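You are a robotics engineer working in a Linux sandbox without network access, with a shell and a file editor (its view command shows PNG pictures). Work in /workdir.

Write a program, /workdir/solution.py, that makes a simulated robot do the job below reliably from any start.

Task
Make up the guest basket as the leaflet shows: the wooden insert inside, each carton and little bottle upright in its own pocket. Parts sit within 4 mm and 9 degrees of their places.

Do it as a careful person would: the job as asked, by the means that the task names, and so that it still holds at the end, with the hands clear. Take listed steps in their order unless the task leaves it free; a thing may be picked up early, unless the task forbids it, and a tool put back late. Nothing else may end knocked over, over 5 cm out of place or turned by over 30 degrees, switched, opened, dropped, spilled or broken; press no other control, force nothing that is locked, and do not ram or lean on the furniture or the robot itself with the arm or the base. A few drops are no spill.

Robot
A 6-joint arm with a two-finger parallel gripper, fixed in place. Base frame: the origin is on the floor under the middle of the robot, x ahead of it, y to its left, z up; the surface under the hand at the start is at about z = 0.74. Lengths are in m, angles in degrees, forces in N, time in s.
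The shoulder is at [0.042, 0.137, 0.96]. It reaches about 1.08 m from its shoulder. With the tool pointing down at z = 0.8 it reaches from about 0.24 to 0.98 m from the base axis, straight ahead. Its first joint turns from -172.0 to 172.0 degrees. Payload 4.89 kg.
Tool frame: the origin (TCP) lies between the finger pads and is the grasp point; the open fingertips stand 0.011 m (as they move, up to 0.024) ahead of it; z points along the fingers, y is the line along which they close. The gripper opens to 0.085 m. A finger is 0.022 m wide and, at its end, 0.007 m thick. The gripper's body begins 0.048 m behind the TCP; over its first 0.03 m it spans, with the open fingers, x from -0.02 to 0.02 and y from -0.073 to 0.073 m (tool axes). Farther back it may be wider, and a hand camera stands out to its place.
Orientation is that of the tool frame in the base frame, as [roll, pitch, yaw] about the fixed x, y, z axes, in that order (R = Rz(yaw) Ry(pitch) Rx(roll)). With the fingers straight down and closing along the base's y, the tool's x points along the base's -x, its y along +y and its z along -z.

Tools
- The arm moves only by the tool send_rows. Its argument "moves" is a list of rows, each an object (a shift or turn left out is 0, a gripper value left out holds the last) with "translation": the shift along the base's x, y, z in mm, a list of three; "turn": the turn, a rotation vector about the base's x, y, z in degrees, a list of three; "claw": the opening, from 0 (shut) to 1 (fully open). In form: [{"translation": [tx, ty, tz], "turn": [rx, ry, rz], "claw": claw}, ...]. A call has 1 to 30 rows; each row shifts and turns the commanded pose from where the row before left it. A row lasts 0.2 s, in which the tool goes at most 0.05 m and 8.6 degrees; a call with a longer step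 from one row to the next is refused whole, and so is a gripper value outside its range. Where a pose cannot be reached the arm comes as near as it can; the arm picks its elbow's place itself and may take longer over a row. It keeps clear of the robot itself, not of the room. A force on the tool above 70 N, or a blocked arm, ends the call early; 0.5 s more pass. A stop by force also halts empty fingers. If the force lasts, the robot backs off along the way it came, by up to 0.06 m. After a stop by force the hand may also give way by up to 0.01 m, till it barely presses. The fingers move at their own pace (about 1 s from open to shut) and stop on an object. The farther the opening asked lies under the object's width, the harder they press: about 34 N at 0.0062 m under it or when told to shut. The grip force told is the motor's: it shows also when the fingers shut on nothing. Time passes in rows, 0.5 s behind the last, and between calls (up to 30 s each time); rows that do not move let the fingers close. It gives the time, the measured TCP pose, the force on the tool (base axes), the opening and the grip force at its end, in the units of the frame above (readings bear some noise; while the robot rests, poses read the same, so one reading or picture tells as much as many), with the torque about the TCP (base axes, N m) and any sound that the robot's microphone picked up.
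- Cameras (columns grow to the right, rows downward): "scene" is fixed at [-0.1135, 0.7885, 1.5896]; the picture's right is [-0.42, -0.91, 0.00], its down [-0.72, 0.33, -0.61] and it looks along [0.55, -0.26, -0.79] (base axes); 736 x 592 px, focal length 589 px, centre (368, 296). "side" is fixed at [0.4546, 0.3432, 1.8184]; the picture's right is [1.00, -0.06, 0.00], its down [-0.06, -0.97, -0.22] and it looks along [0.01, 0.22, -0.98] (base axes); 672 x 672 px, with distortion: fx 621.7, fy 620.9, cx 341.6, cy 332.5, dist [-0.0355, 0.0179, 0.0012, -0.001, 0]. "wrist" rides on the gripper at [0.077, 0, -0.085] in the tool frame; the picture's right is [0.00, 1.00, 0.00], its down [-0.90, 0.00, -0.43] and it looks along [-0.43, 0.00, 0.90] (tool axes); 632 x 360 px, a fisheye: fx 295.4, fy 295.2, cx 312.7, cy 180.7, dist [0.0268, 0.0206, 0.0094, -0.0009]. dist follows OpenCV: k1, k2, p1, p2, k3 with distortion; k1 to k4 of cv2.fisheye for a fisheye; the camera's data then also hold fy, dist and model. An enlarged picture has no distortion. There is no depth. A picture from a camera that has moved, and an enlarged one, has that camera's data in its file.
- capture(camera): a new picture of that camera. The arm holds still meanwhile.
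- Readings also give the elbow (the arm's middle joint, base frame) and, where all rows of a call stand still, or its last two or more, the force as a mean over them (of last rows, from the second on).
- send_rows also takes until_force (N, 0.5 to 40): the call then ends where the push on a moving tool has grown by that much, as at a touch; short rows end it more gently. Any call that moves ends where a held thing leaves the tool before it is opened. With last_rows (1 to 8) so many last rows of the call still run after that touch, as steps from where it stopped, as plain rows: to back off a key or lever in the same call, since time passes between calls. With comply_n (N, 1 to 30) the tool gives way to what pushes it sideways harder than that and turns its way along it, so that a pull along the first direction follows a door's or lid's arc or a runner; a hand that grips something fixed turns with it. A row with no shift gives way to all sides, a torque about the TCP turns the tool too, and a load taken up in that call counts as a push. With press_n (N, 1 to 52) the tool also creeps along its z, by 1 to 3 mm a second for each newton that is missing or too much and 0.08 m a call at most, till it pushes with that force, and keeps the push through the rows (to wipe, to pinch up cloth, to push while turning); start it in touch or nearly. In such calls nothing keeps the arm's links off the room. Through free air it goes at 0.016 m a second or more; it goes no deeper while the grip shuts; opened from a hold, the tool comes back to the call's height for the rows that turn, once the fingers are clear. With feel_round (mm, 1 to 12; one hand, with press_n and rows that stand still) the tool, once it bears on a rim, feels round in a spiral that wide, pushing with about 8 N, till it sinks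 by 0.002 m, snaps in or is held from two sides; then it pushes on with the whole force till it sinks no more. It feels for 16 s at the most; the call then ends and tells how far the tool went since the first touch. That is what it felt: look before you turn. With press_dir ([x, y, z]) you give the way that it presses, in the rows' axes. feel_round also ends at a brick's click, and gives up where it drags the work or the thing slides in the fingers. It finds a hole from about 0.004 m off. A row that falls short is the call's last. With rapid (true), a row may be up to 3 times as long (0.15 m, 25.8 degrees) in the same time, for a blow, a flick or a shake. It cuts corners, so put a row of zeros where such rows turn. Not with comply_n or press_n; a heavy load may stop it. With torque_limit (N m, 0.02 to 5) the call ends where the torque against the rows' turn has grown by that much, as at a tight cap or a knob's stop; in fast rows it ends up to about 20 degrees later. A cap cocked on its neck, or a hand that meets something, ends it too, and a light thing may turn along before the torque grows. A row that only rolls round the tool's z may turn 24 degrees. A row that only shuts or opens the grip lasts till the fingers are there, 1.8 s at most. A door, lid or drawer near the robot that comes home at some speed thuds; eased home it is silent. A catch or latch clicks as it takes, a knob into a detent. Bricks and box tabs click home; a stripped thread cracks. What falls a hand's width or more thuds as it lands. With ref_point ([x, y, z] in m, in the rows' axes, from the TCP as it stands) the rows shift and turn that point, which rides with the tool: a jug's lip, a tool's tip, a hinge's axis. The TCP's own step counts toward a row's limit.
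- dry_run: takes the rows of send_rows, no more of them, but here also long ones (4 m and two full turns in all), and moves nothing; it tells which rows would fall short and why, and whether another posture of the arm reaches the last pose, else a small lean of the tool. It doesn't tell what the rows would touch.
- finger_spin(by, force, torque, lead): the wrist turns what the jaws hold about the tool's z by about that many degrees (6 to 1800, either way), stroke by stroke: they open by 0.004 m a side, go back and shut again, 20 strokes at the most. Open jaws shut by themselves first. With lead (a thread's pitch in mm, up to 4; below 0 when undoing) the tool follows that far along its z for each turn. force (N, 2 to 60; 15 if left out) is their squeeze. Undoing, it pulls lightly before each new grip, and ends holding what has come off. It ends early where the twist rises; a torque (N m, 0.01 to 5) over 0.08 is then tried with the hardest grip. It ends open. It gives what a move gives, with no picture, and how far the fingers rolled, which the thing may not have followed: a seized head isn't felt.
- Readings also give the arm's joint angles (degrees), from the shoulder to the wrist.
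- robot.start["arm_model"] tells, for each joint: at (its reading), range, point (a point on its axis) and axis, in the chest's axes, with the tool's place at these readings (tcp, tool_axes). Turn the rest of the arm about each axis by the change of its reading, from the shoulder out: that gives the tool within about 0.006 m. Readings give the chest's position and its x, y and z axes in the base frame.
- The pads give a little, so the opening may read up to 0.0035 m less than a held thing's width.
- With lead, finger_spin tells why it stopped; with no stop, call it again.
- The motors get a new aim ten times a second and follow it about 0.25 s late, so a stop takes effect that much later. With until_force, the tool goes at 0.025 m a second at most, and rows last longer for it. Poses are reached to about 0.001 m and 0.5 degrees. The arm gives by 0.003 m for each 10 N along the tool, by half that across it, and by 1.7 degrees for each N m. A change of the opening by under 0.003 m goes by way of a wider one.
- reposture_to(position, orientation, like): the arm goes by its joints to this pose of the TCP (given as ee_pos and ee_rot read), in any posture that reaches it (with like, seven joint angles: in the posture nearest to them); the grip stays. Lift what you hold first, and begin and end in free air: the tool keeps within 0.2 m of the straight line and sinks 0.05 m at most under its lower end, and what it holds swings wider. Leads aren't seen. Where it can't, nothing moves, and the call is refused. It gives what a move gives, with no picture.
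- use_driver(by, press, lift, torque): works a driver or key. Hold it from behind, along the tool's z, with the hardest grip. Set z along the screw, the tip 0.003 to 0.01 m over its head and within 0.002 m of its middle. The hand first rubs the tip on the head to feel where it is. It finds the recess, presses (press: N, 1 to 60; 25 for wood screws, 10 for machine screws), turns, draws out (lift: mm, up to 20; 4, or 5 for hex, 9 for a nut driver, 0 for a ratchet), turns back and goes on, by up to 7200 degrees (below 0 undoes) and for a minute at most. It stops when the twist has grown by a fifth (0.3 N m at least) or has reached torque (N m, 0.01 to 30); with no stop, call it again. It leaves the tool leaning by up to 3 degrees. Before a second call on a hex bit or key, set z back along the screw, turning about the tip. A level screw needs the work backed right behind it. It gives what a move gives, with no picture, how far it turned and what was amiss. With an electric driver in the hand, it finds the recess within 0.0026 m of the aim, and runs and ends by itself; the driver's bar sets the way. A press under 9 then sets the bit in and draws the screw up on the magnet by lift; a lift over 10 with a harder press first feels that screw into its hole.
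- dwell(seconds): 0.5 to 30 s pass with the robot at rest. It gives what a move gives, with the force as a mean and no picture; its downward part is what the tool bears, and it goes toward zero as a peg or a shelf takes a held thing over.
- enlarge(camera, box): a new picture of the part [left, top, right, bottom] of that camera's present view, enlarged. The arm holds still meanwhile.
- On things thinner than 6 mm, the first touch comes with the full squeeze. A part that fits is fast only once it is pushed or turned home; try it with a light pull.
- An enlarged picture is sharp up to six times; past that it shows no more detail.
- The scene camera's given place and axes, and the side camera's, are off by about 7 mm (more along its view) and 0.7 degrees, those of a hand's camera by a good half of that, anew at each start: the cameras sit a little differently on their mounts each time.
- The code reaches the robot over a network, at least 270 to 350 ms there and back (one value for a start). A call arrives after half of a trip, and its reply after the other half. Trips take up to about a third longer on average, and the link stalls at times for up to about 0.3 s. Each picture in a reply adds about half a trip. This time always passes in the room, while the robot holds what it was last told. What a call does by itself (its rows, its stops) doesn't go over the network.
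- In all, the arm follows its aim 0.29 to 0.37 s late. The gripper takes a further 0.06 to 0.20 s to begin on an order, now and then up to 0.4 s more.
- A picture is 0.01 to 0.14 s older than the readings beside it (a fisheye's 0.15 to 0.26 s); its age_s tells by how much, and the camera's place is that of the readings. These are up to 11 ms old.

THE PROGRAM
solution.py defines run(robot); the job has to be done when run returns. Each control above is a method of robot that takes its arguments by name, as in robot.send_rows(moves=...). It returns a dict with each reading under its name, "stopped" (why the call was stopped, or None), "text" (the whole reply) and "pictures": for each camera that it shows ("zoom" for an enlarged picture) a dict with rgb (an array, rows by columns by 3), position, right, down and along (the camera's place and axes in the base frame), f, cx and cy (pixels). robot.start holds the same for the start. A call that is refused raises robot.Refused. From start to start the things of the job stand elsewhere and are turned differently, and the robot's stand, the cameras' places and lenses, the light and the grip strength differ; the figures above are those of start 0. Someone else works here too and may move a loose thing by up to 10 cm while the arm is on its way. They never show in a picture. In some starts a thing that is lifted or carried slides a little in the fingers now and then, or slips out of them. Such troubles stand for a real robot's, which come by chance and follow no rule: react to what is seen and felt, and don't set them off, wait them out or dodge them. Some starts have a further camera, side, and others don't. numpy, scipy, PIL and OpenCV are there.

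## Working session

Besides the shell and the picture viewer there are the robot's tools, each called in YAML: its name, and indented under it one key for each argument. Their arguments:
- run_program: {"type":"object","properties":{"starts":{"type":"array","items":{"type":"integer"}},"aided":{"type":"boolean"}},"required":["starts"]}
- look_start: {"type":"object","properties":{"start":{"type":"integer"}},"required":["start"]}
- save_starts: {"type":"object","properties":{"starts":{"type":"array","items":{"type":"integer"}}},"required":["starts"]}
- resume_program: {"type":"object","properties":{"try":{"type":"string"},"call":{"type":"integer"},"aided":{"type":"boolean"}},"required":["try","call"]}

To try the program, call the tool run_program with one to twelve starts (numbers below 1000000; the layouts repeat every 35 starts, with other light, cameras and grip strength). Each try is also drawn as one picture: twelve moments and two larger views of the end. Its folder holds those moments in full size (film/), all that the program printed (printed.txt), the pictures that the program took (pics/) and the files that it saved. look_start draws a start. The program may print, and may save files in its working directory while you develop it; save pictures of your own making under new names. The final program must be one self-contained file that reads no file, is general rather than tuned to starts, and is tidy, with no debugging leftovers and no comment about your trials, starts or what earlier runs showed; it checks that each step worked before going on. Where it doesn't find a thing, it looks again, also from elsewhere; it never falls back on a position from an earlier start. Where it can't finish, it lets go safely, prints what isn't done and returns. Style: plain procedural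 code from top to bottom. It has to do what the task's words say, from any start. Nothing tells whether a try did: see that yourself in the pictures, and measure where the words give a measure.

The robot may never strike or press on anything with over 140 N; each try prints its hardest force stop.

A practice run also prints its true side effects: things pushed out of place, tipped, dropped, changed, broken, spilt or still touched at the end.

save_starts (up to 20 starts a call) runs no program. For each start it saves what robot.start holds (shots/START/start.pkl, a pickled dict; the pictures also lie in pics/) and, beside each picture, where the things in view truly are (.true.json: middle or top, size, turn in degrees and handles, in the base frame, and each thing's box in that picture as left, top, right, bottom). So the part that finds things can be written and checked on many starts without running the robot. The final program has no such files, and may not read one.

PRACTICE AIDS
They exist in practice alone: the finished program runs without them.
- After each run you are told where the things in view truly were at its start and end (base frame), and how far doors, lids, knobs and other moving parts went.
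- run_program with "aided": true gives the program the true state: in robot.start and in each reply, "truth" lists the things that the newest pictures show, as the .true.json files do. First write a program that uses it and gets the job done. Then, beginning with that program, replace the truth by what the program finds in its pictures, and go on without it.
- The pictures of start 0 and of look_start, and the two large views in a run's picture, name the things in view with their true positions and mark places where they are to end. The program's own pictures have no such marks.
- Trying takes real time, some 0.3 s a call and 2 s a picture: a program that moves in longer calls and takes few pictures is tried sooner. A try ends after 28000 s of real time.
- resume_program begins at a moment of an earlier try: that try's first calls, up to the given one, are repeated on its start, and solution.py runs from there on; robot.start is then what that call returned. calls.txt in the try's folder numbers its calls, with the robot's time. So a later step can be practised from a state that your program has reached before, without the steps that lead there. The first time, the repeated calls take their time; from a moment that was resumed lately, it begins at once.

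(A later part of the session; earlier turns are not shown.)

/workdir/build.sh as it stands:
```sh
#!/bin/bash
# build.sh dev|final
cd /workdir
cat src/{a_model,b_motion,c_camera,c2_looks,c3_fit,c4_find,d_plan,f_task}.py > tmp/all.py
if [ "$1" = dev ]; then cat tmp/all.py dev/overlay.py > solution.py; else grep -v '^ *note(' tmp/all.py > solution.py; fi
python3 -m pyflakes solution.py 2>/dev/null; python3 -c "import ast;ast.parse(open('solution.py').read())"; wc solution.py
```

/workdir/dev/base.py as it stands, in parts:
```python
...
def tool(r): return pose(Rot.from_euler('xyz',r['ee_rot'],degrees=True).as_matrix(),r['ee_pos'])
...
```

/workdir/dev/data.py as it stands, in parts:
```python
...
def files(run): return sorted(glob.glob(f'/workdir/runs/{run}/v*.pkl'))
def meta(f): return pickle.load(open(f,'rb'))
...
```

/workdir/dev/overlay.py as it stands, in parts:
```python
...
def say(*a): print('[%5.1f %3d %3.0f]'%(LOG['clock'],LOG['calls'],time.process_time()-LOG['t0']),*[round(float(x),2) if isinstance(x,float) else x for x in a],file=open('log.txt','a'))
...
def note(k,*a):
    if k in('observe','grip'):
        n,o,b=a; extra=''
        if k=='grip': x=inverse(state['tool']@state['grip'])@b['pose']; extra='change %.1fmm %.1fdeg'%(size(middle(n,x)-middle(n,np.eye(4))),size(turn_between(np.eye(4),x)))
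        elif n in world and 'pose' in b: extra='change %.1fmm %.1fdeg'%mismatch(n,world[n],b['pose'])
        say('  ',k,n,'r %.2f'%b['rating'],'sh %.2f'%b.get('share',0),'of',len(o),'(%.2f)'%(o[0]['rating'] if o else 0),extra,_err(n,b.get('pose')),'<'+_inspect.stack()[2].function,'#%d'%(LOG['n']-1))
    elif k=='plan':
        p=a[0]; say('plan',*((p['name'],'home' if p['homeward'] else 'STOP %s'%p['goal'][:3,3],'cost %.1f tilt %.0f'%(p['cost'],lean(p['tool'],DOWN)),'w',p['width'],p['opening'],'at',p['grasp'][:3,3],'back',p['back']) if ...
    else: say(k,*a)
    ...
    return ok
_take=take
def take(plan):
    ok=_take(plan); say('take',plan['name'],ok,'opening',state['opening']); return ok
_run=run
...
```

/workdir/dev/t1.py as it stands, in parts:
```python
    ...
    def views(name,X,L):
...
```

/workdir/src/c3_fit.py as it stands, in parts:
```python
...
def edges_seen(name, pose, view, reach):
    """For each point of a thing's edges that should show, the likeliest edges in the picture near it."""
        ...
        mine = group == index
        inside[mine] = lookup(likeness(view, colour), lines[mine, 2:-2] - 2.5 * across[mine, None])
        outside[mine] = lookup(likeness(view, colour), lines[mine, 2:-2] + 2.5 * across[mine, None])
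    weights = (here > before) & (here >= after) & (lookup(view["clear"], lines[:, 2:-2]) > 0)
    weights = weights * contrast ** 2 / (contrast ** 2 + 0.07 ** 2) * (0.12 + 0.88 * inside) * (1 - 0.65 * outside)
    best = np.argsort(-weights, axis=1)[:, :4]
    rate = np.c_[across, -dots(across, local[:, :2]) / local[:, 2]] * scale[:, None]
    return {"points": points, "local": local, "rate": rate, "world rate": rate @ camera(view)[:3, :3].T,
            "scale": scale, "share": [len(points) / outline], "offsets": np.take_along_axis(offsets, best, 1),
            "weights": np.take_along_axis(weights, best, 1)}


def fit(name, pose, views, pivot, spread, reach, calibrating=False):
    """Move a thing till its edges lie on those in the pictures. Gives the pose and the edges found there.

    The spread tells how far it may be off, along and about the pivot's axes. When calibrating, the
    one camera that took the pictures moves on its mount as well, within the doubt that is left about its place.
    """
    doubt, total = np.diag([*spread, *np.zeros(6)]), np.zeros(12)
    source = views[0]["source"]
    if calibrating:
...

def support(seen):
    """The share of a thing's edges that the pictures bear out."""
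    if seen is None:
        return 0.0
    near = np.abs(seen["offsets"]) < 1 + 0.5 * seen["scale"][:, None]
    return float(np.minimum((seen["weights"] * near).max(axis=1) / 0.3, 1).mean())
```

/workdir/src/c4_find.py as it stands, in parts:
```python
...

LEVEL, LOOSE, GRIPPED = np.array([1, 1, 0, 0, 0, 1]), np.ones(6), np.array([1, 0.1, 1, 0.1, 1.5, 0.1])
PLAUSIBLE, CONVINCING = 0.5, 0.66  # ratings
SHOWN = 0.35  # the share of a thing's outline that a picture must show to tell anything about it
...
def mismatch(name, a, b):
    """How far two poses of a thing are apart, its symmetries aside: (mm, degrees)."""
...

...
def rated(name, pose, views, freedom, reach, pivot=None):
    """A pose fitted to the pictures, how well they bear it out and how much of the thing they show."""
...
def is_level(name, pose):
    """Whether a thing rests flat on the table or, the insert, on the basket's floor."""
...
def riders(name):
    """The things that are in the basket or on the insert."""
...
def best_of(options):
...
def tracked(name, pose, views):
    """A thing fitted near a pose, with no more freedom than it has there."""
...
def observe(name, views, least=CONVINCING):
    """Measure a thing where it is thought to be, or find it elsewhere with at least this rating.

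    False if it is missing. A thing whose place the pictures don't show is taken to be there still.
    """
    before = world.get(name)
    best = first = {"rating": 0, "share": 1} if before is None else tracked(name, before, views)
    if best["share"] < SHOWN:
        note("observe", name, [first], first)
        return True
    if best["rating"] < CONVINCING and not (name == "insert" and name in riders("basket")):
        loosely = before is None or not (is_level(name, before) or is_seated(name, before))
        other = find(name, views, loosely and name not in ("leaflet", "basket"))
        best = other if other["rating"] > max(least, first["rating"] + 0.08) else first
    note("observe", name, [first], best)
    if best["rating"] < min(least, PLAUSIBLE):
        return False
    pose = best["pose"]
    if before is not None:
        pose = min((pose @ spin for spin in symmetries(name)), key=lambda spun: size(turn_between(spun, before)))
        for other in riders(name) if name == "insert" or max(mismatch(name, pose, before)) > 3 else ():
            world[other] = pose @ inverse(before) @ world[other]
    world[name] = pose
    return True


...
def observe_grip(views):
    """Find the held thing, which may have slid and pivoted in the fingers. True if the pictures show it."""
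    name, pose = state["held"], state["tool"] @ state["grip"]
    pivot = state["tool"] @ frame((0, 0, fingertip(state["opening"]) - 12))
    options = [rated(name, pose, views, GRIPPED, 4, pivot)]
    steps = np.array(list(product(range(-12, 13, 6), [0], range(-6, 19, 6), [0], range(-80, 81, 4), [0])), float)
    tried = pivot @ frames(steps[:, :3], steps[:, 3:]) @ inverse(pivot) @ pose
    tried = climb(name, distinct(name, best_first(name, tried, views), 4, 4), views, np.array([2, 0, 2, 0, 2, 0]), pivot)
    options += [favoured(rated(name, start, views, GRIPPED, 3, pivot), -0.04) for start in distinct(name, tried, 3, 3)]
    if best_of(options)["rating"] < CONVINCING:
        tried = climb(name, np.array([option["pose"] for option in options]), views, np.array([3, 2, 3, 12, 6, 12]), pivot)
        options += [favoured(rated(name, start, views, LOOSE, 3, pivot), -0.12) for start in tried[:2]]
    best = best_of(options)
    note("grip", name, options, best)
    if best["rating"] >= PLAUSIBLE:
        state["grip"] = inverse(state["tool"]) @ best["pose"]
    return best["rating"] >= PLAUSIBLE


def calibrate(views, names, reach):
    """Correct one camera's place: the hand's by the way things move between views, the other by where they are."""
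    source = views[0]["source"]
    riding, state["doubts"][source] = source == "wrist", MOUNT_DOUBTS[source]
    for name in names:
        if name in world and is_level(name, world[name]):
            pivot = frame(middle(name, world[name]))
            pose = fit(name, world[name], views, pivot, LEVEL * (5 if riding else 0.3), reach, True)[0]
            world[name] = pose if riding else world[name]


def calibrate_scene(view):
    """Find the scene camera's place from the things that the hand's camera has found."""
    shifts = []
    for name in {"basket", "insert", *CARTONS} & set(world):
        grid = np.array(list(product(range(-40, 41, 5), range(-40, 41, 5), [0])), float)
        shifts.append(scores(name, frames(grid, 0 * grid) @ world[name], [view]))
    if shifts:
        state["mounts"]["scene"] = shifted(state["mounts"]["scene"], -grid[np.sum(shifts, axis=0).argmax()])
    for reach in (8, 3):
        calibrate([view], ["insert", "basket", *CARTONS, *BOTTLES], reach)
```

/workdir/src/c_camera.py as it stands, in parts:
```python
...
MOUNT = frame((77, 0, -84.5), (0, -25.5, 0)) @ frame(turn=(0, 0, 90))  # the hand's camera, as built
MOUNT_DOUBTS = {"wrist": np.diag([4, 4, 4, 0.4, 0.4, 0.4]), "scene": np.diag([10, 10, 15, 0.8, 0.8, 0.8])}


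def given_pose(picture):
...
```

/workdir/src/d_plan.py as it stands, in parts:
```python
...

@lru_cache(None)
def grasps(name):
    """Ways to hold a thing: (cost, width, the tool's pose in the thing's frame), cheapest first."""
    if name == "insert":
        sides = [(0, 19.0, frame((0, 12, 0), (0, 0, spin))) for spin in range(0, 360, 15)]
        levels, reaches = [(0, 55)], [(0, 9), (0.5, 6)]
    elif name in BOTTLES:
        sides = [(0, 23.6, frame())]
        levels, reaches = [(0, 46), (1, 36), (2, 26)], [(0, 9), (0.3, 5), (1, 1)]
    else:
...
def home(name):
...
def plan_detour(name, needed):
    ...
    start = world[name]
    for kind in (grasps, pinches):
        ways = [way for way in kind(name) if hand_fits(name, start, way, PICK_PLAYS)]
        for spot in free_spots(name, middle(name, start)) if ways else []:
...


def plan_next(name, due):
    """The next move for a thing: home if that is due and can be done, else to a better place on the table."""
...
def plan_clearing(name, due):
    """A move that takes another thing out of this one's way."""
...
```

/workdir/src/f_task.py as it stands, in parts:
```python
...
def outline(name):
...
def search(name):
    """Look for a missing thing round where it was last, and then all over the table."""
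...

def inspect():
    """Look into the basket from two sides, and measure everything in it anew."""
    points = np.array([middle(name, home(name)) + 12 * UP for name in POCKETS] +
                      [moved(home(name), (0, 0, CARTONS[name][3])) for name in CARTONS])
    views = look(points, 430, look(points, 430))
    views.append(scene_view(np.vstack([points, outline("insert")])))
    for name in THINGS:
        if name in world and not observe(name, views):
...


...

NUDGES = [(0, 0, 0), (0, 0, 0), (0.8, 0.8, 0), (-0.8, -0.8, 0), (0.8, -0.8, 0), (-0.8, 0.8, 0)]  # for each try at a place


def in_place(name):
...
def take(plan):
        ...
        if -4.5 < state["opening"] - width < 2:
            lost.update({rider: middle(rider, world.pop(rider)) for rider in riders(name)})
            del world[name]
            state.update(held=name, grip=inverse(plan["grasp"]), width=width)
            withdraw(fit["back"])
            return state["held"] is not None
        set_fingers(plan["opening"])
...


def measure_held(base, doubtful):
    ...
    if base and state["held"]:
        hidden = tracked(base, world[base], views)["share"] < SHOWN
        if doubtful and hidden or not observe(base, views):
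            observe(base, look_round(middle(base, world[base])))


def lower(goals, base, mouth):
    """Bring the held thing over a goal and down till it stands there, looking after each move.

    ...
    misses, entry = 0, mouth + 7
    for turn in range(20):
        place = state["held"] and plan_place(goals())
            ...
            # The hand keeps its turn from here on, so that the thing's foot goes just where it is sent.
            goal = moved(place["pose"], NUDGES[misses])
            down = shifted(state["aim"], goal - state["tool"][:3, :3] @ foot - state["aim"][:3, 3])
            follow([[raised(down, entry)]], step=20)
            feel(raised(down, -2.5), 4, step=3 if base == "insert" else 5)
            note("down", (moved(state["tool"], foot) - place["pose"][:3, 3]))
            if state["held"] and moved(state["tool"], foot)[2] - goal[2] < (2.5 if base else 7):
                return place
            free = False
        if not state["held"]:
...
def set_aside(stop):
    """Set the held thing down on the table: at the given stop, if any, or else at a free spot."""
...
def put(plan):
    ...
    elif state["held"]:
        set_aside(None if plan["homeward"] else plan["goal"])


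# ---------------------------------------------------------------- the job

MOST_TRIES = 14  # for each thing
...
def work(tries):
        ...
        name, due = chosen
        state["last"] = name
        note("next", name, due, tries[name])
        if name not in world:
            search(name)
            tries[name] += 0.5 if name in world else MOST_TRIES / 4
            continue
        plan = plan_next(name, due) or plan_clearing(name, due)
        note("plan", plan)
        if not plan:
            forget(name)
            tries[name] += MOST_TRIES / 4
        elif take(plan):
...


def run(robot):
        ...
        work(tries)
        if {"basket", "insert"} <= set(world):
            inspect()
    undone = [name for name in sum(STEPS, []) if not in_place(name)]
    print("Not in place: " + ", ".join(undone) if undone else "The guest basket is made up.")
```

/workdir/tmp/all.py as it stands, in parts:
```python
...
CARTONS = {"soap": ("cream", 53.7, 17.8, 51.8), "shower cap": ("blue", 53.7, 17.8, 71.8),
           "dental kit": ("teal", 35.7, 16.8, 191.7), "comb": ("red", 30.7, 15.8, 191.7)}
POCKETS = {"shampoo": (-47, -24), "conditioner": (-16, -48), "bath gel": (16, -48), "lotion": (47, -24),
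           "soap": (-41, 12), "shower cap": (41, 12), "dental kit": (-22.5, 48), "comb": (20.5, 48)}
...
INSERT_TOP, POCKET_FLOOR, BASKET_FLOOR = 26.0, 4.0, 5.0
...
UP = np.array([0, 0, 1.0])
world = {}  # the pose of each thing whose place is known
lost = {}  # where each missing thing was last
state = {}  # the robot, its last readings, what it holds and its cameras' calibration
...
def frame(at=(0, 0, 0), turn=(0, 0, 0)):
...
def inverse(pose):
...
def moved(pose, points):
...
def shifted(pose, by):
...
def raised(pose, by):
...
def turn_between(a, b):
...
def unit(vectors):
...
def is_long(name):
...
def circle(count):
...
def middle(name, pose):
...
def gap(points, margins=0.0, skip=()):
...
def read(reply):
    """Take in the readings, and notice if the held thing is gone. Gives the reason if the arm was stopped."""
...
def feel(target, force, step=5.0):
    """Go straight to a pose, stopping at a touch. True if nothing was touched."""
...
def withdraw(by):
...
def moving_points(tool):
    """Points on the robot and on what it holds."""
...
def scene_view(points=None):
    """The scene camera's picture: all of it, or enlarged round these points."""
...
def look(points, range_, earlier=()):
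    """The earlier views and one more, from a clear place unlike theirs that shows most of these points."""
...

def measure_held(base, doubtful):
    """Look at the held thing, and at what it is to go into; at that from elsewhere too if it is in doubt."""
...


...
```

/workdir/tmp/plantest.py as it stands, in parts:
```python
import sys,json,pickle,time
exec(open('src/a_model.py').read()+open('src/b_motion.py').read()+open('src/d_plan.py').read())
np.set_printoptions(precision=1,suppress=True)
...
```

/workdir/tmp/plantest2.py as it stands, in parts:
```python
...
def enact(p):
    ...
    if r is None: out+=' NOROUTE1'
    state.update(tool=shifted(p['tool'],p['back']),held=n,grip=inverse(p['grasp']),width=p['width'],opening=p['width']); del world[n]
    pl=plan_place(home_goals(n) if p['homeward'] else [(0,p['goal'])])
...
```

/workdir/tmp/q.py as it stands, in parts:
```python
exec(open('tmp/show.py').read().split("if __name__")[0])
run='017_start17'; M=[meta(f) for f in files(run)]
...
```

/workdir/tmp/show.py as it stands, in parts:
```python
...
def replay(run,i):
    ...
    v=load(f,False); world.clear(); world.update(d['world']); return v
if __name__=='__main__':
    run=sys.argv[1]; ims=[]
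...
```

```bash
cd /workdir && export OMP_NUM_THREADS=1 OPENBLAS_NUM_THREADS=1 && python3 - <<'E'
import re
p='src/c3_fit.py'; s=open(p).read()
a=s.index('def fit(name'); b=s.index('def support')
s=s[:a]+'''def fit(name, pose, views, pivot, spread, reach, calibrating=None):
    """Move a thing till its edges lie on those in the pictures. Gives the pose and the edges found there.

    The spread tells how far it may be off, along and about the pivot's axes. A camera that is being calibrated
    moves on its mount as well, within the doubt that is left about its place. Otherwise the scene camera, which
    is the coarser one, has a little play while the fit lasts.
    """
    source = calibrating or "scene"
    doubt, total, normal = np.diag([*spread, *np.zeros(6)]), np.zeros(12), np.eye(12)
    doubt[6:, 6:] = state["doubts"][source] if calibrating else SCENE_PLAY
    mount = state["mounts"][source]
    for blur in (reach, reach / 2, reach / 4, 0.3, 0):
        seen = [found for found in (edges_seen(name, pose, view, 2 * blur) for view in views) if found]
        seen = {key: np.concatenate([found[key] for found in seen]) for key in seen[0]} if seen else None
        if not seen or not blur:
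            break
        rate, arm = seen["world rate"] @ pivot[:3, :3], moved(inverse(pivot), seen["points"])
        own = -seen["rate"] * (seen["source"] == source)[:, None]
        slopes = np.c_[rate, np.radians(np.cross(arm, rate)), own, np.radians(np.cross(seen["local"], own))] @ doubt
        step = np.zeros(12)
        for width in np.geomspace(blur, blur / 2, 6):
            sigma = np.hypot(width * seen["scale"], 0.7)[:, None]
            odds = seen["weights"] * np.exp(-((seen["offsets"] - (slopes @ step)[:, None]) / sigma) ** 2 / 2)
            odds /= (odds.sum(axis=1, keepdims=True) + 0.06) * 3 * sigma ** 2
            normal = (slopes * odds.sum(axis=1)[:, None]).T @ slopes + np.eye(12)
            step = np.linalg.solve(normal, slopes.T @ (odds * seen["offsets"]).sum(axis=1) - total)
        total += step
        step = doubt @ step
        pose = pivot @ frame(step[:3], step[3:6]) @ inverse(pivot) @ pose
        state["mounts"][source] = state["mounts"][source] @ frame(step[6:9], step[9:])
    if calibrating:
        state["doubts"][source] = doubt[6:, 6:] @ np.linalg.cholesky(np.linalg.inv(normal)[6:, 6:])
    else:
        state["mounts"][source] = mount
    return pose, seen


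'''+s[b:]
s=s.replace('''            "scale": scale, "share": [len(points) / outline], "offsets": np.take_along_axis(offsets, best, 1),
            "weights": np.take_along_axis(weights, best, 1)}''','''            "scale": scale, "share": [len(points) / outline], "source": np.full(len(points), view["source"]),
            "offsets": np.take_along_axis(offsets, best, 1), "weights": np.take_along_axis(weights, best, 1)}''')
open(p,'w').write(s)
p='src/c_camera.py'; s=open(p).read()
s=s.replace('''0.8, 0.8, 0.8])}
''','''0.8, 0.8, 0.8])}
SCENE_PLAY = np.diag([0.5, 0.5, 0, 0, 0, 0])
''')
open(p,'w').write(s)
p='src/c4_find.py'; s=open(p).read()
a=s.index('def calibrate(views'); b=s.index('def calibrate_scene')
s=s[:a]+'''def calibrate(views, names, reach, doubt=None):
    """Correct one camera's place: the hand's by the way things move between views, the other by where they are."""
    source = views[0]["source"]
    riding, state["doubts"][source] = source == "wrist", MOUNT_DOUBTS[source] if doubt is None else doubt
    for name in names:
        if name in world and is_level(name, world[name]):
            pivot = frame(middle(name, world[name]))
            pose = fit(name, world[name], views, pivot, LEVEL * (5 if riding else 0.2), reach, source)[0]
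            world[name] = pose if riding else world[name]


'''+s[b:]
open(p,'w').write(s)
E
cat > tmp/wit.py <<'E'
exec(open('tmp/show.py').read().split("if __name__")[0])
for run in sys.argv[1:]:
    M=[meta(f) for f in files(run)]; out=[]
    for i,d in enumerate(M):
        if 'measure_held' in d['tag'][:3] and d['source']=='wrist' and 'look' not in d['tag'] and is_long(d['held']):
            V=[replay(run,i),replay(run,i+1)]
            if 'insert' not in world: continue
            s=tracked('insert',world['insert'],V)
            if s['share']>=SHOWN: out.append('(%.2f/%.2f)'%(s['share'],s['rating'])); continue
            b=tracked('basket',world['basket'],V); r=[]
            for sh in ((25,0,0),(0,-60,0)):
                W=dict(world)
                for n in ['basket']+riders('basket'): world[n]=shifted(world[n],sh)
                x=tracked('basket',world['basket'],V); r.append('%.2f'%x['rating']); world.update(W)
            out.append('[%.2f %.2f %.1f|%s]'%(b['share'],b['rating'],mismatch('basket',b['pose'],world['basket'])[0],','.join(r)))
    print(run,*out[:12])
E
timeout 500 python3 -u tmp/wit.py 017_start{0,5,8,10,11,16,20,21,22,33}
```

```text
017_start0 [0.45 0.80 1.5|0.18,0.13] [0.65 0.74 2.6|0.16,0.08] [0.62 0.78 1.3|0.15,0.11] [0.65 0.77 1.8|0.14,0.10] [0.63 0.78 1.1|0.13,0.13] [0.45 0.81 1.6|0.19,0.12] [0.64 0.78 1.8|0.16,0.09] [0.63 0.76 1.5|0.14,0.12] [0.64 0.76 2.0|0.16,0.08] [0.62 0.75 2.5|0.14,0.10] [0.66 0.70 2.3|0.14,0.10] [0.63 0.74 1.9|0.15,0.11]
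017_start5 (0.58/0.82) (0.57/0.83) (0.52/0.82) (0.52/0.82) (0.48/0.81)
017_start8 (0.48/0.80) (0.41/0.79) (0.41/0.77) (0.39/0.75)
017_start10 [0.51 0.80 0.0|0.12,0.10] [0.66 0.78 1.0|0.20,0.12] [0.63 0.78 0.9|0.20,0.09] [0.66 0.74 1.3|0.20,0.10] [0.63 0.75 0.7|0.18,0.10] [0.47 0.83 0.2|0.12,0.11] [0.66 0.79 0.5|0.21,0.09] [0.53 0.84 0.6|0.20,0.09] [0.59 0.80 0.5|0.16,0.12] [0.48 0.82 0.4|0.21,0.11] [0.58 0.80 0.6|0.17,0.11]
017_start11 [0.32 0.70 1.5|0.26,0.23] [0.31 0.70 2.1|0.29,0.18] [0.43 0.85 0.5|0.29,0.10] [0.30 0.73 0.6|0.24,0.07] [0.40 0.81 0.7|0.32,0.07] [0.30 0.72 0.8|0.23,0.06] [0.38 0.84 0.4|0.32,0.08] [0.30 0.72 0.7|0.24,0.06] [0.43 0.84 0.5|0.29,0.10] [0.30 0.70 0.6|0.25,0.06] [0.40 0.84 0.4|0.31,0.09] [0.30 0.72 0.5|0.26,0.07]
017_start16 (0.38/0.76) [0.77 0.79 1.5|0.18,0.09] (0.39/0.74) (0.38/0.75)
017_start20 (0.66/0.69) (0.59/0.68) (0.61/0.71) (0.60/0.68)
017_start21 (0.51/0.78) (0.52/0.78) (0.50/0.77) (0.48/0.78) (0.49/0.77) (0.48/0.77)
017_start22 [0.96 0.86 0.2|0.40,0.13] [0.96 0.86 0.5|0.39,0.15] [0.96 0.82 0.6|0.41,0.11] [0.95 0.87 0.5|0.45,0.11] [0.94 0.84 0.4|0.42,0.10]
017_start33 (0.57/0.82) (0.53/0.81) (0.53/0.81) (0.53/0.82) (0.54/0.82) (0.53/0.83) (0.53/0.83) (0.53/0.83) (0.54/0.83) (0.53/0.82) (0.54/0.82) (0.53/0.82)
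```

```bash
cd /workdir && export OMP_NUM_THREADS=1 OPENBLAS_NUM_THREADS=1 && python3 - <<'E'
def sub(p,*pairs):
    s=open(p).read()
    for a,b in pairs:
        assert s.count(a)==1,(p,a,s.count(a))
        s=s.replace(a,b)
    open(p,'w').write(s)
sub('src/c4_find.py',
('''    best = best_of(options)
    note("grip", name, options, best)
    if best["rating"] >= PLAUSIBLE:
        state["grip"] = inverse(state["tool"]) @ best["pose"]
    return best["rating"] >= PLAUSIBLE
''','''    best = best_of(options)
    note("grip", name, options, best)
    if best["rating"] < PLAUSIBLE:
        return False
    # The pictures tell some directions poorly, so a thing that hasn't slid is kept close to how it was gripped.
    gripped = state["tool"] @ state["gripped"]
    if np.less(mismatch(name, best["pose"], gripped), (1.8, 1.3)).all():
        best = rated(name, gripped, views, SNUG, 2, pivot)
        note("snug", name, [best], best)
    else:
        state["gripped"] = inverse(state["tool"]) @ best["pose"]
    state["grip"] = inverse(state["tool"]) @ best["pose"]
    return True
'''),
('''LEVEL, LOOSE, GRIPPED = np.array([1, 1, 0, 0, 0, 1]), np.ones(6), np.array([1, 0.1, 1, 0.1, 1.5, 0.1])
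''','''# How freely a thing may shift along, and turn about, three axes.
LEVEL, LOOSE = np.array([1, 1, 0, 0, 0, 1]), np.ones(6)
GRIPPED, SNUG = np.array([1, 0.1, 1, 0.1, 1.5, 0.1]), np.array([0.15, 0.15, 0.15, 0.1, 0.07, 0.1])
'''),
('''    best = first = {"rating": 0, "share": 1} if before is None else tracked(name, before, views)
    if best["share"] < SHOWN:
        note("observe", name, [first], first)
        return True
''','''    best = {"rating": 0, "share": 1} if before is None else tracked(name, before, views)
    if best["share"] < SHOWN:
        return True
'''),
('''        best = other if other["rating"] > max(least, first["rating"] + 0.08) else first
    note("observe", name, [first], best)
''','''        best = other if other["rating"] > max(least, best["rating"] + 0.08) else best
    note("observe", name, [], best)
'''))
sub('src/d_plan.py',
('''@lru_cache(None)
def pinches(name):''','''@lru_cache(None)
def skewed(name):
    """The same ways turned a little off the thing's faces, for when the arm can't line up with those."""
    return [(cost + 2, width + 1, frame(grasp[:3, 3], (0, 0, skew)) @ frame(-grasp[:3, 3]) @ grasp)
            for cost, width, grasp in grasps(name) for skew in (-10, 10)]


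@lru_cache(None)
def pinches(name):'''),
('for kind in (grasps, pinches):','for kind in (grasps, pinches, skewed):'))
sub('src/f_task.py',
('''def inspect():
    """Look into the basket from two sides, and measure everything in it anew."""
    points = np.array([middle(name, home(name)) + 12 * UP for name in POCKETS] +
                      [moved(home(name), (0, 0, CARTONS[name][3])) for name in CARTONS])
    views = look(points, 430, look(points, 430))
    views.append(scene_view(np.vstack([points, outline("insert")])))
''','''def gauge():
    """Measure the insert in the basket from close by and three sides, which also settles both cameras' places."""
    points = moved(world["insert"], np.vstack([circle(8) * 70 + INSERT_TOP * UP, [(-107, 0, 77), (107, 0, 77)]]))
    views = look(points, 230, look(points, 230, look(points, 230)))
    overview = scene_view(points)
    if views and observe("insert", views):
        calibrate(views, ["insert"], 3, 2 * state["doubts"]["wrist"])
        calibrate([overview], ["insert"], 2, SCENE_PLAY)
    observe("basket", views + [overview])


def inspect():
    """Look into the basket from two sides, and measure everything in it anew."""
    if not {"basket", "insert"} <= set(world):
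        return
    points = np.array([middle(name, home(name)) + 12 * UP for name in POCKETS] +
                      [moved(home(name), (0, 0, CARTONS[name][3])) for name in CARTONS])
    views = look(points, 430, look(points, 430))
    views.append(scene_view(np.vstack([points, outline("insert")])))
'''),
('''NUDGES = [(0, 0, 0), (0, 0, 0), (0.8, 0.8, 0), (-0.8, -0.8, 0), (0.8, -0.8, 0), (-0.8, 0.8, 0)]  # for each try at a place
''','''# The aim of each try at a place: along the finger pads, where a held thing's foot is least certain, and across them.
NUDGES = np.array([(0, 0), (0, 0), (1.3, 0), (-1.3, 0), (0, 1), (0, -1), (2.6, 0), (-2.6, 0)])
'''),
('''def take(plan):''','''def way_out(back):
    """The first stretch with a thing just taken off the table: the given one, unless it would catch under another."""
    points, margins = moving_points(state["tool"])

    def room(by):
        shifts = np.vstack([by / 2, by + np.outer((0, 15, 30, 45, 60), UP)])
        return min(1, gap((points + shifts[:, None]).reshape(-1, 3), np.tile(margins, len(shifts))))

    return max([back, *(circle(12) * 28 + 10 * UP)], key=room)


def take(plan):'''),
('''            lost.update({rider: middle(rider, world.pop(rider)) for rider in riders(name)})
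            del world[name]
            state.update(held=name, grip=inverse(plan["grasp"]), width=width)
            withdraw(fit["back"])
''','''            inside = name in riders("basket")
            lost.update({rider: middle(rider, world.pop(rider)) for rider in riders(name)})
            del world[name]
            # The pads centre the thing and square it up; along them it sits as the hand happened to arrive.
            off = inverse(state["tool"]) @ tool
            grip = frame(off[:3, 3] * (1, 0, 1), turn_between(frame(), off) * (0, 1, 0)) @ inverse(plan["grasp"])
            state.update(held=name, grip=grip, gripped=grip, width=width)
            withdraw(fit["back"] if inside else way_out(fit["back"]))
'''),
('''        hidden = tracked(base, world[base], views)["share"] < SHOWN
        if doubtful and hidden or not observe(base, views):
''','''        hidden = tracked(base, world[base], views)["share"] < SHOWN
        if hidden:
            basket = tracked("basket", world["basket"], views)
            doubtful |= basket["rating"] < PLAUSIBLE or mismatch("basket", basket["pose"], world["basket"])[0] > 4
        if doubtful and hidden or not observe(base, views):
'''),
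('''    for turn in range(20):''','''    for turn in range(3 * len(NUDGES)):'''),
('''            goal = moved(place["pose"], NUDGES[misses])
''','''            along = unit(np.cross(tool[:3, 1], UP))
            goal = place["pose"][:3, 3] + NUDGES[misses] @ [along, np.cross(along, UP)]
'''),
('''            feel(raised(down, -2.5), 4, step=3 if base == "insert" else 5)
            note("down", (moved(state["tool"], foot) - place["pose"][:3, 3]))
            if state["held"] and moved(state["tool"], foot)[2] - goal[2] < (2.5 if base else 7):
                return place
''','''            touched = not feel(raised(down, -3.5), 4, step=3 if base == "insert" else 5)
            note("down", (moved(state["tool"], foot) - place["pose"][:3, 3]), touched)
            short = moved(state["tool"], foot)[2] - goal[2]
            if state["held"] and (touched and short < 2.5 if base else short < 7):
                return place
'''),
('''        set_aside(None if plan["homeward"] else plan["goal"])
''','''        set_aside(None if plan["homeward"] else plan["goal"])
        if plan["homeward"] and name != "insert":
            inspect()
'''),
('''        state["last"] = name
        note("next", name, due, tries[name])
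        if name not in world:
            search(name)
            tries[name] += 0.5 if name in world else MOST_TRIES / 4
            continue
        plan = plan_next(name, due) or plan_clearing(name, due)
        note("plan", plan)
        if not plan:
''','''        state["last"], settled = name, in_place("insert")
        note("next", name, due, tries[name])
        if name not in world:
            search(name)
            tries[name] += 0.5 if name in world else MOST_TRIES / 4
        elif not (plan := plan_next(name, due) or plan_clearing(name, due)):
'''),
('''            tries[name] += 0.5

''','''            tries[name] += 0.5
        if in_place("insert") and not settled:
            gauge()
        elif settled and not in_place("insert"):
            inspect()

'''),
('''        if {"basket", "insert"} <= set(world):
            inspect()
    undone''','''        inspect()
    undone'''))
sub('dev/overlay.py',
("if k in('observe','grip'):","if k in('observe','grip','snug'):"),
("if k=='grip': x=inverse(state['tool']@state['grip'])@b['pose']","if k in('grip','snug'): x=inverse(state['tool']@state['gripped'])@b['pose']"),
("'of',len(o),'(%.2f)'%(o[0]['rating'] if o else 0),","'(%.2f)'%o[0]['rating'] if k=='grip' else '',"),
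("_take=take\ndef take(plan):\n","_plan_next=plan_next\ndef plan_next(*a):\n    p=_plan_next(*a)\n    if not p: say('plan NONE')\n    return p\n_gauge=gauge\ndef gauge():\n    m=dict(state['mounts']); _gauge(); say('gauge',*[(inverse(m[k])@state['mounts'][k])[:3,3] for k in m],mismatch('insert',world['insert'],home('insert')))\n_take=take\ndef take(plan):\n    note('plan',plan)\n"))
E
sed -i "s/grip=inverse(p\['grasp'\]),/grip=inverse(p['grasp']),gripped=inverse(p['grasp']),/" tmp/plantest2.py; ./build.sh dev; timeout 300 python3 tmp/plantest2.py 19
```

```text
 1741 10621 83828 solution.py
19: | inse 2 | sham 0 | cond 0 | bath 0 | loti 0 | soap DETOUR 10 (8s) | soap 3 | show 1 | dent 7 | comb 11 (2s) total 16s
```

run_program:
  starts: [19,33,0,17,56,45,58,59,61,63,66,69]
  aided: true

```text
start 19: the program ran to its end; ended at 578 s after 290 calls; force stops 0; side effects: none; picture: runs/020_start19/film.png
truly, at the start (base frame, m): guest basket middle [0.355, 0.539, 0.784], turned -135.0 degrees; wooden insert middle [0.161, 0.866, 0.773], turned 80.0 degrees; guest soap carton middle [0.818, 0.599, 0.766], turned 26.0 degrees; shower cap carton middle [0.498, 0.346, 0.776], turned -148.0 degrees; dental kit carton middle [0.55, 0.401, 0.748], turned 50.0 degrees; comb carton middle [0.689, 0.492, 0.748], turned 29.0 degrees; guest shampoo miniature middle [0.434, 0.726, 0.767], turned 23.0 degrees; guest conditioner miniature middle [0.181, 0.623, 0.767], turned -175.0 degrees; guest bath gel miniature middle [0.238, 0.704, 0.767], turned -132.0 degrees; guest lotion miniature middle [0.108, 0.528, 0.767], turned 118.0 degrees
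truly, at the end (base frame, m): guest basket middle [0.354, 0.54, 0.784], turned -136.0 degrees; wooden insert middle [0.353, 0.54, 0.778], turned 44.0 degrees; guest soap carton middle [0.316, 0.52, 0.775], turned 44.0 degrees; shower cap carton middle [0.374, 0.578, 0.785], turned -136.0 degrees; dental kit carton middle [0.303, 0.559, 0.845], turned -136.0 degrees; comb carton middle [0.334, 0.588, 0.845], turned 44.0 degrees; guest shampoo miniature middle [0.336, 0.491, 0.776], turned 19.0 degrees; guest conditioner miniature middle [0.376, 0.495, 0.776], turned 151.0 degrees; guest bath gel miniature middle [0.398, 0.517, 0.776], turned -137.0 degrees; guest lotion miniature middle [0.404, 0.555, 0.776], turned 113.0 degrees
The guest basket is made up.

start 33: the program ran to its end; ended at 522 s after 255 calls; force stops 0; side effects: none; picture: runs/020_start33/film.png
truly, at the start (base frame, m): guest basket middle [0.573, 0.56, 0.784], turned -41.0 degrees; wooden insert middle [0.378, 0.955, 0.773], turned -143.0 degrees; guest soap carton middle [0.908, 0.321, 0.766], turned 113.0 degrees; shower cap carton middle [0.703, 0.685, 0.776], turned -117.0 degrees; dental kit carton middle [0.642, 0.273, 0.748], turned 31.0 degrees; comb carton middle [0.747, 0.37, 0.748], turned 71.0 degrees; guest shampoo miniature middle [0.336, 0.579, 0.767], turned -128.0 degrees; guest conditioner miniature middle [0.38, 0.642, 0.767], turned 47.0 degrees; guest bath gel miniature middle [0.158, 0.72, 0.767], turned 172.0 degrees; guest lotion miniature middle [0.282, 0.546, 0.767], turned -52.0 degrees
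truly, at the end (base frame, m): guest basket middle [0.573, 0.56, 0.784], turned -41.0 degrees; wooden insert middle [0.573, 0.559, 0.778], turned -42.0 degrees; guest soap carton middle [0.549, 0.596, 0.775], turned 138.0 degrees; shower cap carton middle [0.612, 0.541, 0.785], turned 138.0 degrees; dental kit carton middle [0.589, 0.608, 0.845], turned -42.0 degrees; comb carton middle [0.62, 0.581, 0.845], turned -40.0 degrees; guest shampoo miniature middle [0.523, 0.573, 0.776], turned -83.0 degrees; guest conditioner miniature middle [0.528, 0.534, 0.776], turned 58.0 degrees; guest bath gel miniature middle [0.552, 0.512, 0.776], turned 85.0 degrees; guest lotion miniature middle [0.592, 0.51, 0.776], turned -118.0 degrees
The guest basket is made up.

start 0: the program ran to its end; ended at 515 s after 253 calls; force stops 0; side effects: none; picture: runs/020_start0/film.png
truly, at the start (base frame, m): guest basket middle [0.331, 0.509, 0.784], turned 42.0 degrees; wooden insert middle [0.551, 0.697, 0.773], turned 168.0 degrees; guest soap carton middle [0.795, 0.534, 0.766], turned -25.0 degrees; shower cap carton middle [0.801, 0.309, 0.776], turned 144.0 degrees; dental kit carton middle [0.566, 0.417, 0.748], turned 28.0 degrees; comb carton middle [0.671, 0.501, 0.748], turned 16.0 degrees; guest shampoo miniature middle [0.312, 0.728, 0.767], turned 72.0 degrees; guest conditioner miniature middle [0.38, 0.761, 0.767], turned 102.0 degrees; guest bath gel miniature middle [0.177, 0.841, 0.767], turned -32.0 degrees; guest lotion miniature middle [0.218, 0.881, 0.767], turned -39.0 degrees
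truly, at the end (base frame, m): guest basket middle [0.331, 0.51, 0.784], turned 42.0 degrees; wooden insert middle [0.33, 0.51, 0.778], turned 42.0 degrees; guest soap carton middle [0.292, 0.492, 0.775], turned 42.0 degrees; shower cap carton middle [0.353, 0.547, 0.785], turned -138.0 degrees; dental kit carton middle [0.282, 0.53, 0.845], turned 42.0 degrees; comb carton middle [0.313, 0.559, 0.845], turned -138.0 degrees; guest shampoo miniature middle [0.311, 0.46, 0.776], turned 69.0 degrees; guest conditioner miniature middle [0.35, 0.464, 0.776], turned 98.0 degrees; guest bath gel miniature middle [0.374, 0.485, 0.776], turned -60.0 degrees; guest lotion miniature middle [0.382, 0.524, 0.776], turned -42.0 degrees
The guest basket is made up.

start 17: the program ran to its end; ended at 505 s after 261 calls; force stops 0; side effects: none; picture: runs/020_start17/film.png
truly, at the start (base frame, m): guest basket middle [0.551, 0.542, 0.784], turned -45.0 degrees; wooden insert middle [0.128, 0.782, 0.773], turned 60.0 degrees; guest soap carton middle [0.604, 0.726, 0.766], turned -71.0 degrees; shower cap carton middle [0.829, 0.476, 0.776], turned 36.0 degrees; dental kit carton middle [0.614, 0.255, 0.748], turned 72.0 degrees; comb carton middle [0.719, 0.341, 0.748], turned 41.0 degrees; guest shampoo miniature middle [0.442, 0.679, 0.767], turned -64.0 degrees; guest conditioner miniature middle [0.377, 0.775, 0.767], turned -29.0 degrees; guest bath gel miniature middle [0.461, 0.379, 0.767], turned 55.0 degrees; guest lotion miniature middle [0.321, 0.61, 0.767], turned 53.0 degrees
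truly, at the end (base frame, m): guest basket middle [0.551, 0.542, 0.784], turned -45.0 degrees; wooden insert middle [0.55, 0.543, 0.778], turned -47.0 degrees; guest soap carton middle [0.531, 0.58, 0.775], turned -47.0 degrees; shower cap carton middle [0.587, 0.521, 0.785], turned -47.0 degrees; dental kit carton middle [0.57, 0.591, 0.845], turned -47.0 degrees; comb carton middle [0.598, 0.561, 0.845], turned -47.0 degrees; guest shampoo miniature middle [0.501, 0.56, 0.776], turned -70.0 degrees; guest conditioner miniature middle [0.505, 0.522, 0.776], turned -23.0 degrees; guest bath gel miniature middle [0.527, 0.497, 0.776], turned -7.0 degrees; guest lotion miniature middle [0.565, 0.492, 0.776], turned -25.0 degrees; leaflet middle [0.771, 0.77, 0.873], turned -45.0 degrees
The guest basket is made up.

start 56: the program ran to its end; ended at 521 s after 256 calls; force stops 0; side effects: none; picture: runs/020_start56/film.png
truly, at the start (base frame, m): guest basket middle [0.529, 0.662, 0.784], turned 26.0 degrees; wooden insert middle [0.411, 0.904, 0.773], turned -52.0 degrees; guest soap carton middle [0.736, 0.587, 0.766], turned -157.0 degrees; shower cap carton middle [0.974, 0.529, 0.776], turned 13.0 degrees; dental kit carton middle [0.606, 0.35, 0.748], turned 31.0 degrees; comb carton middle [0.771, 0.449, 0.748], turned 83.0 degrees; guest shampoo miniature middle [0.294, 0.599, 0.767], turned -101.0 degrees; guest conditioner miniature middle [0.246, 0.926, 0.767], turned -83.0 degrees; guest bath gel miniature middle [0.264, 0.682, 0.767], turned 141.0 degrees; guest lotion miniature middle [0.203, 0.779, 0.767], turned -36.0 degrees
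truly, at the end (base frame, m): guest basket middle [0.529, 0.662, 0.784], turned 25.0 degrees; wooden insert middle [0.528, 0.663, 0.778], turned 25.0 degrees; guest soap carton middle [0.485, 0.656, 0.775], turned 25.0 degrees; shower cap carton middle [0.561, 0.692, 0.785], turned 25.0 degrees; dental kit carton middle [0.487, 0.697, 0.845], turned 25.0 degrees; comb carton middle [0.525, 0.715, 0.845], turned 25.0 degrees; guest shampoo miniature middle [0.495, 0.622, 0.776], turned -104.0 degrees; guest conditioner miniature middle [0.534, 0.614, 0.776], turned -144.0 degrees; guest bath gel miniature middle [0.562, 0.627, 0.776], turned 119.0 degrees; guest lotion miniature middle [0.581, 0.661, 0.776], turned -69.0 degrees
The guest basket is made up.

start 45: the program ran to its end; ended at 766 s after 396 calls; force stops 0; side effects: none; picture: runs/020_start45/film.png
truly, at the start (base frame, m): guest basket middle [0.397, 0.441, 0.784], turned -139.0 degrees; wooden insert middle [0.307, 0.694, 0.773], turned 32.0 degrees; guest soap carton middle [0.536, 0.556, 0.766], turned 42.0 degrees; shower cap carton middle [0.574, 0.495, 0.776], turned -68.0 degrees; dental kit carton middle [0.536, 0.254, 0.748], turned 45.0 degrees; comb carton middle [0.67, 0.325, 0.748], turned 61.0 degrees; guest shampoo miniature middle [0.259, 0.547, 0.767], turned -49.0 degrees; guest conditioner miniature middle [0.053, 0.698, 0.767], turned 113.0 degrees; guest bath gel miniature middle [0.254, 0.868, 0.767], turned 31.0 degrees; guest lotion miniature middle [0.198, 0.581, 0.767], turned 157.0 degrees
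truly, at the end (base frame, m): guest basket middle [0.398, 0.442, 0.784], turned -139.0 degrees; wooden insert middle [0.397, 0.442, 0.778], turned 41.0 degrees; guest soap carton middle [0.359, 0.424, 0.775], turned 40.0 degrees; shower cap carton middle [0.42, 0.477, 0.785], turned -139.0 degrees; dental kit carton middle [0.349, 0.464, 0.845], turned -139.0 degrees; comb carton middle [0.381, 0.491, 0.845], turned -139.0 degrees; guest shampoo miniature middle [0.377, 0.392, 0.776], turned -76.0 degrees; guest conditioner miniature middle [0.416, 0.395, 0.776], turned 59.0 degrees; guest bath gel miniature middle [0.441, 0.416, 0.776], turned 0.0 degrees; guest lotion miniature middle [0.448, 0.454, 0.776], turned 152.0 degrees
The guest basket is made up.

start 58: the program ran to its end; ended at 547 s after 271 calls; force stops 0; side effects: none; picture: runs/020_start58/film.png
truly, at the start (base frame, m): guest basket middle [0.515, 0.566, 0.784], turned -50.0 degrees; wooden insert middle [0.371, 0.781, 0.773], turned 146.0 degrees; guest soap carton middle [0.661, 0.643, 0.766], turned -27.0 degrees; shower cap carton middle [0.749, 0.551, 0.776], turned 173.0 degrees; dental kit carton middle [0.532, 0.238, 0.748], turned 46.0 degrees; comb carton middle [0.67, 0.338, 0.748], turned 30.0 degrees; guest shampoo miniature middle [0.183, 0.792, 0.767], turned -164.0 degrees; guest conditioner miniature middle [0.325, 0.537, 0.767], turned 172.0 degrees; guest bath gel miniature middle [0.116, 0.762, 0.767], turned -44.0 degrees; guest lotion miniature middle [0.122, 0.536, 0.767], turned 88.0 degrees
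truly, at the end (base frame, m): guest basket middle [0.515, 0.566, 0.784], turned -50.0 degrees; wooden insert middle [0.514, 0.567, 0.778], turned -50.0 degrees; guest soap carton middle [0.497, 0.607, 0.775], turned -50.0 degrees; shower cap carton middle [0.55, 0.544, 0.785], turned 130.0 degrees; dental kit carton middle [0.536, 0.615, 0.845], turned -50.0 degrees; comb carton middle [0.563, 0.582, 0.845], turned -50.0 degrees; guest shampoo miniature middle [0.465, 0.587, 0.776], turned -154.0 degrees; guest conditioner miniature middle [0.467, 0.549, 0.776], turned 172.0 degrees; guest bath gel miniature middle [0.488, 0.524, 0.776], turned -4.0 degrees; guest lotion miniature middle [0.525, 0.515, 0.776], turned 10.0 degrees
The guest basket is made up.

start 59: the program ran to its end; ended at 538 s after 256 calls; force stops 0; side effects: none; picture: runs/020_start59/film.png
truly, at the start (base frame, m): guest basket middle [0.608, 0.537, 0.784], turned -45.0 degrees; wooden insert middle [0.444, 0.868, 0.773], turned -148.0 degrees; guest soap carton middle [0.717, 0.67, 0.766], turned -175.0 degrees; shower cap carton middle [0.804, 0.45, 0.776], turned 79.0 degrees; dental kit carton middle [0.618, 0.267, 0.748], turned 46.0 degrees; comb carton middle [0.73, 0.316, 0.748], turned 17.0 degrees; guest shampoo miniature middle [0.481, 0.724, 0.767], turned 157.0 degrees; guest conditioner miniature middle [0.429, 0.44, 0.767], turned -167.0 degrees; guest bath gel miniature middle [0.237, 0.695, 0.767], turned 37.0 degrees; guest lotion miniature middle [0.257, 0.758, 0.767], turned 11.0 degrees
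truly, at the end (base frame, m): guest basket middle [0.608, 0.538, 0.784], turned -45.0 degrees; wooden insert middle [0.609, 0.537, 0.778], turned -45.0 degrees; guest soap carton middle [0.588, 0.575, 0.775], turned -45.0 degrees; shower cap carton middle [0.646, 0.518, 0.785], turned -45.0 degrees; dental kit carton middle [0.627, 0.587, 0.845], turned -45.0 degrees; comb carton middle [0.657, 0.558, 0.845], turned -45.0 degrees; guest shampoo miniature middle [0.558, 0.553, 0.776], turned -160.0 degrees; guest conditioner miniature middle [0.564, 0.515, 0.776], turned -126.0 degrees; guest bath gel miniature middle [0.587, 0.492, 0.776], turned -59.0 degrees; guest lotion miniature middle [0.626, 0.487, 0.776], turned -58.0 degrees
The guest basket is made up.

start 61: the program ran to its end; ended at 449 s after 233 calls; force stops 0; side effects: none; picture: runs/020_start61/film.png
truly, at the start (base frame, m): guest basket middle [0.401, 0.378, 0.784], turned -134.0 degrees; wooden insert middle [0.424, 0.786, 0.773], turned -59.0 degrees; guest soap carton middle [0.464, 0.611, 0.766], turned 72.0 degrees; shower cap carton middle [0.607, 0.553, 0.776], turned 49.0 degrees; dental kit carton middle [0.66, 0.285, 0.748], turned 48.0 degrees; comb carton middle [0.737, 0.364, 0.748], turned 19.0 degrees; guest shampoo miniature middle [0.173, 0.542, 0.767], turned 8.0 degrees; guest conditioner miniature middle [0.302, 0.648, 0.767], turned 71.0 degrees; guest bath gel miniature middle [0.536, 0.463, 0.767], turned 169.0 degrees; guest lotion miniature middle [0.172, 0.635, 0.767], turned 179.0 degrees
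truly, at the end (base frame, m): guest basket middle [0.401, 0.378, 0.784], turned -134.0 degrees; wooden insert middle [0.401, 0.378, 0.778], turned -134.0 degrees; guest soap carton middle [0.437, 0.399, 0.775], turned 46.0 degrees; shower cap carton middle [0.38, 0.34, 0.785], turned 46.0 degrees; dental kit carton middle [0.451, 0.36, 0.845], turned 46.0 degrees; comb carton middle [0.421, 0.33, 0.845], turned -134.0 degrees; guest shampoo miniature middle [0.416, 0.427, 0.776], turned 7.0 degrees; guest conditioner miniature middle [0.378, 0.423, 0.776], turned 45.0 degrees; guest bath gel miniature middle [0.355, 0.399, 0.776], turned 163.0 degrees; guest lotion miniature middle [0.351, 0.361, 0.776], turned -178.0 degrees
The guest basket is made up.

start 63: the program ran to its end; ended at 531 s after 265 calls; force stops 0; side effects: none; picture: runs/020_start63/film.png
truly, at the start (base frame, m): guest basket middle [0.754, -0.069, 0.784], turned 91.0 degrees; wooden insert middle [0.646, 0.205, 0.773], turned -89.0 degrees; guest soap carton middle [0.844, -0.385, 0.766], turned -49.0 degrees; shower cap carton middle [0.902, -0.313, 0.776], turned 76.0 degrees; dental kit carton middle [0.528, -0.301, 0.748], turned -11.0 degrees; comb carton middle [0.741, -0.324, 0.748], turned -4.0 degrees; guest shampoo miniature middle [0.857, 0.27, 0.767], turned -40.0 degrees; guest conditioner miniature middle [0.637, 0.326, 0.767], turned 31.0 degrees; guest bath gel miniature middle [0.53, -0.119, 0.767], turned -176.0 degrees; guest lotion miniature middle [0.497, -0.018, 0.767], turned 19.0 degrees
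truly, at the end (base frame, m): guest basket middle [0.754, -0.069, 0.784], turned 91.0 degrees; wooden insert middle [0.755, -0.07, 0.778], turned -89.0 degrees; guest soap carton middle [0.766, -0.03, 0.775], turned -89.0 degrees; shower cap carton middle [0.768, -0.112, 0.785], turned 91.0 degrees; dental kit carton middle [0.802, -0.048, 0.845], turned -90.0 degrees; comb carton middle [0.802, -0.09, 0.845], turned -89.0 degrees; guest shampoo miniature middle [0.73, -0.025, 0.776], turned -101.0 degrees; guest conditioner miniature middle [0.707, -0.055, 0.776], turned 31.0 degrees; guest bath gel miniature middle [0.707, -0.088, 0.776], turned 143.0 degrees; guest lotion miniature middle [0.732, -0.118, 0.776], turned -13.0 degrees; leaflet middle [1.025, 0.011, 0.873], turned -87.0 degrees
The guest basket is made up.

start 66: the program ran to its end; ended at 638 s after 317 calls; force stops 0; side effects: none; picture: runs/020_start66/film.png
truly, at the start (base frame, m): guest basket middle [0.679, 0.326, 0.784], turned -45.0 degrees; wooden insert middle [0.556, 0.516, 0.773], turned -44.0 degrees; guest soap carton middle [0.874, 0.214, 0.766], turned -48.0 degrees; shower cap carton middle [0.757, 0.444, 0.776], turned 129.0 degrees; dental kit carton middle [0.786, 0.05, 0.748], turned 56.0 degrees; comb carton middle [0.839, 0.131, 0.748], turned 55.0 degrees; guest shampoo miniature middle [0.498, 0.686, 0.767], turned -56.0 degrees; guest conditioner miniature middle [0.426, 0.391, 0.767], turned 92.0 degrees; guest bath gel miniature middle [0.617, 0.158, 0.767], turned -88.0 degrees; guest lotion miniature middle [0.441, 0.626, 0.767], turned -26.0 degrees
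truly, at the end (base frame, m): guest basket middle [0.678, 0.325, 0.784], turned -45.0 degrees; wooden insert middle [0.678, 0.325, 0.778], turned -45.0 degrees; guest soap carton middle [0.657, 0.363, 0.775], turned -45.0 degrees; shower cap carton middle [0.715, 0.304, 0.785], turned 135.0 degrees; dental kit carton middle [0.696, 0.375, 0.845], turned -46.0 degrees; comb carton middle [0.726, 0.345, 0.845], turned -45.0 degrees; guest shampoo miniature middle [0.628, 0.342, 0.776], turned -114.0 degrees; guest conditioner miniature middle [0.632, 0.302, 0.776], turned 128.0 degrees; guest bath gel miniature middle [0.655, 0.28, 0.776], turned -122.0 degrees; guest lotion miniature middle [0.693, 0.275, 0.776], turned -94.0 degrees
The guest basket is made up.

start 69: the program ran to its end; ended at 475 s after 233 calls; force stops 0; side effects: none; picture: runs/020_start69/film.png
truly, at the start (base frame, m): guest basket middle [0.54, 0.534, 0.784], turned -46.0 degrees; wooden insert middle [0.436, 0.779, 0.773], turned 145.0 degrees; guest soap carton middle [0.52, 0.261, 0.766], turned 144.0 degrees; shower cap carton middle [0.721, 0.309, 0.776], turned -41.0 degrees; dental kit carton middle [0.669, 0.259, 0.748], turned 55.0 degrees; comb carton middle [0.764, 0.34, 0.748], turned 49.0 degrees; guest shampoo miniature middle [0.354, 0.64, 0.767], turned -18.0 degrees; guest conditioner miniature middle [0.406, 0.445, 0.767], turned -14.0 degrees; guest bath gel miniature middle [0.256, 0.732, 0.767], turned 8.0 degrees; guest lotion miniature middle [0.316, 0.548, 0.767], turned 36.0 degrees
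truly, at the end (base frame, m): guest basket middle [0.54, 0.534, 0.784], turned -46.0 degrees; wooden insert middle [0.54, 0.534, 0.778], turned -46.0 degrees; guest soap carton middle [0.52, 0.572, 0.775], turned 134.0 degrees; shower cap carton middle [0.578, 0.513, 0.785], turned -46.0 degrees; dental kit carton middle [0.558, 0.583, 0.845], turned -46.0 degrees; comb carton middle [0.588, 0.552, 0.845], turned -45.0 degrees; guest shampoo miniature middle [0.49, 0.551, 0.776], turned 6.0 degrees; guest conditioner miniature middle [0.494, 0.512, 0.776], turned 12.0 degrees; guest bath gel miniature middle [0.517, 0.489, 0.776], turned -76.0 degrees; guest lotion miniature middle [0.556, 0.484, 0.776], turned -27.0 degrees; leaflet middle [0.758, 0.647, 0.873], turned -47.0 degrees
The guest basket is made up.
```

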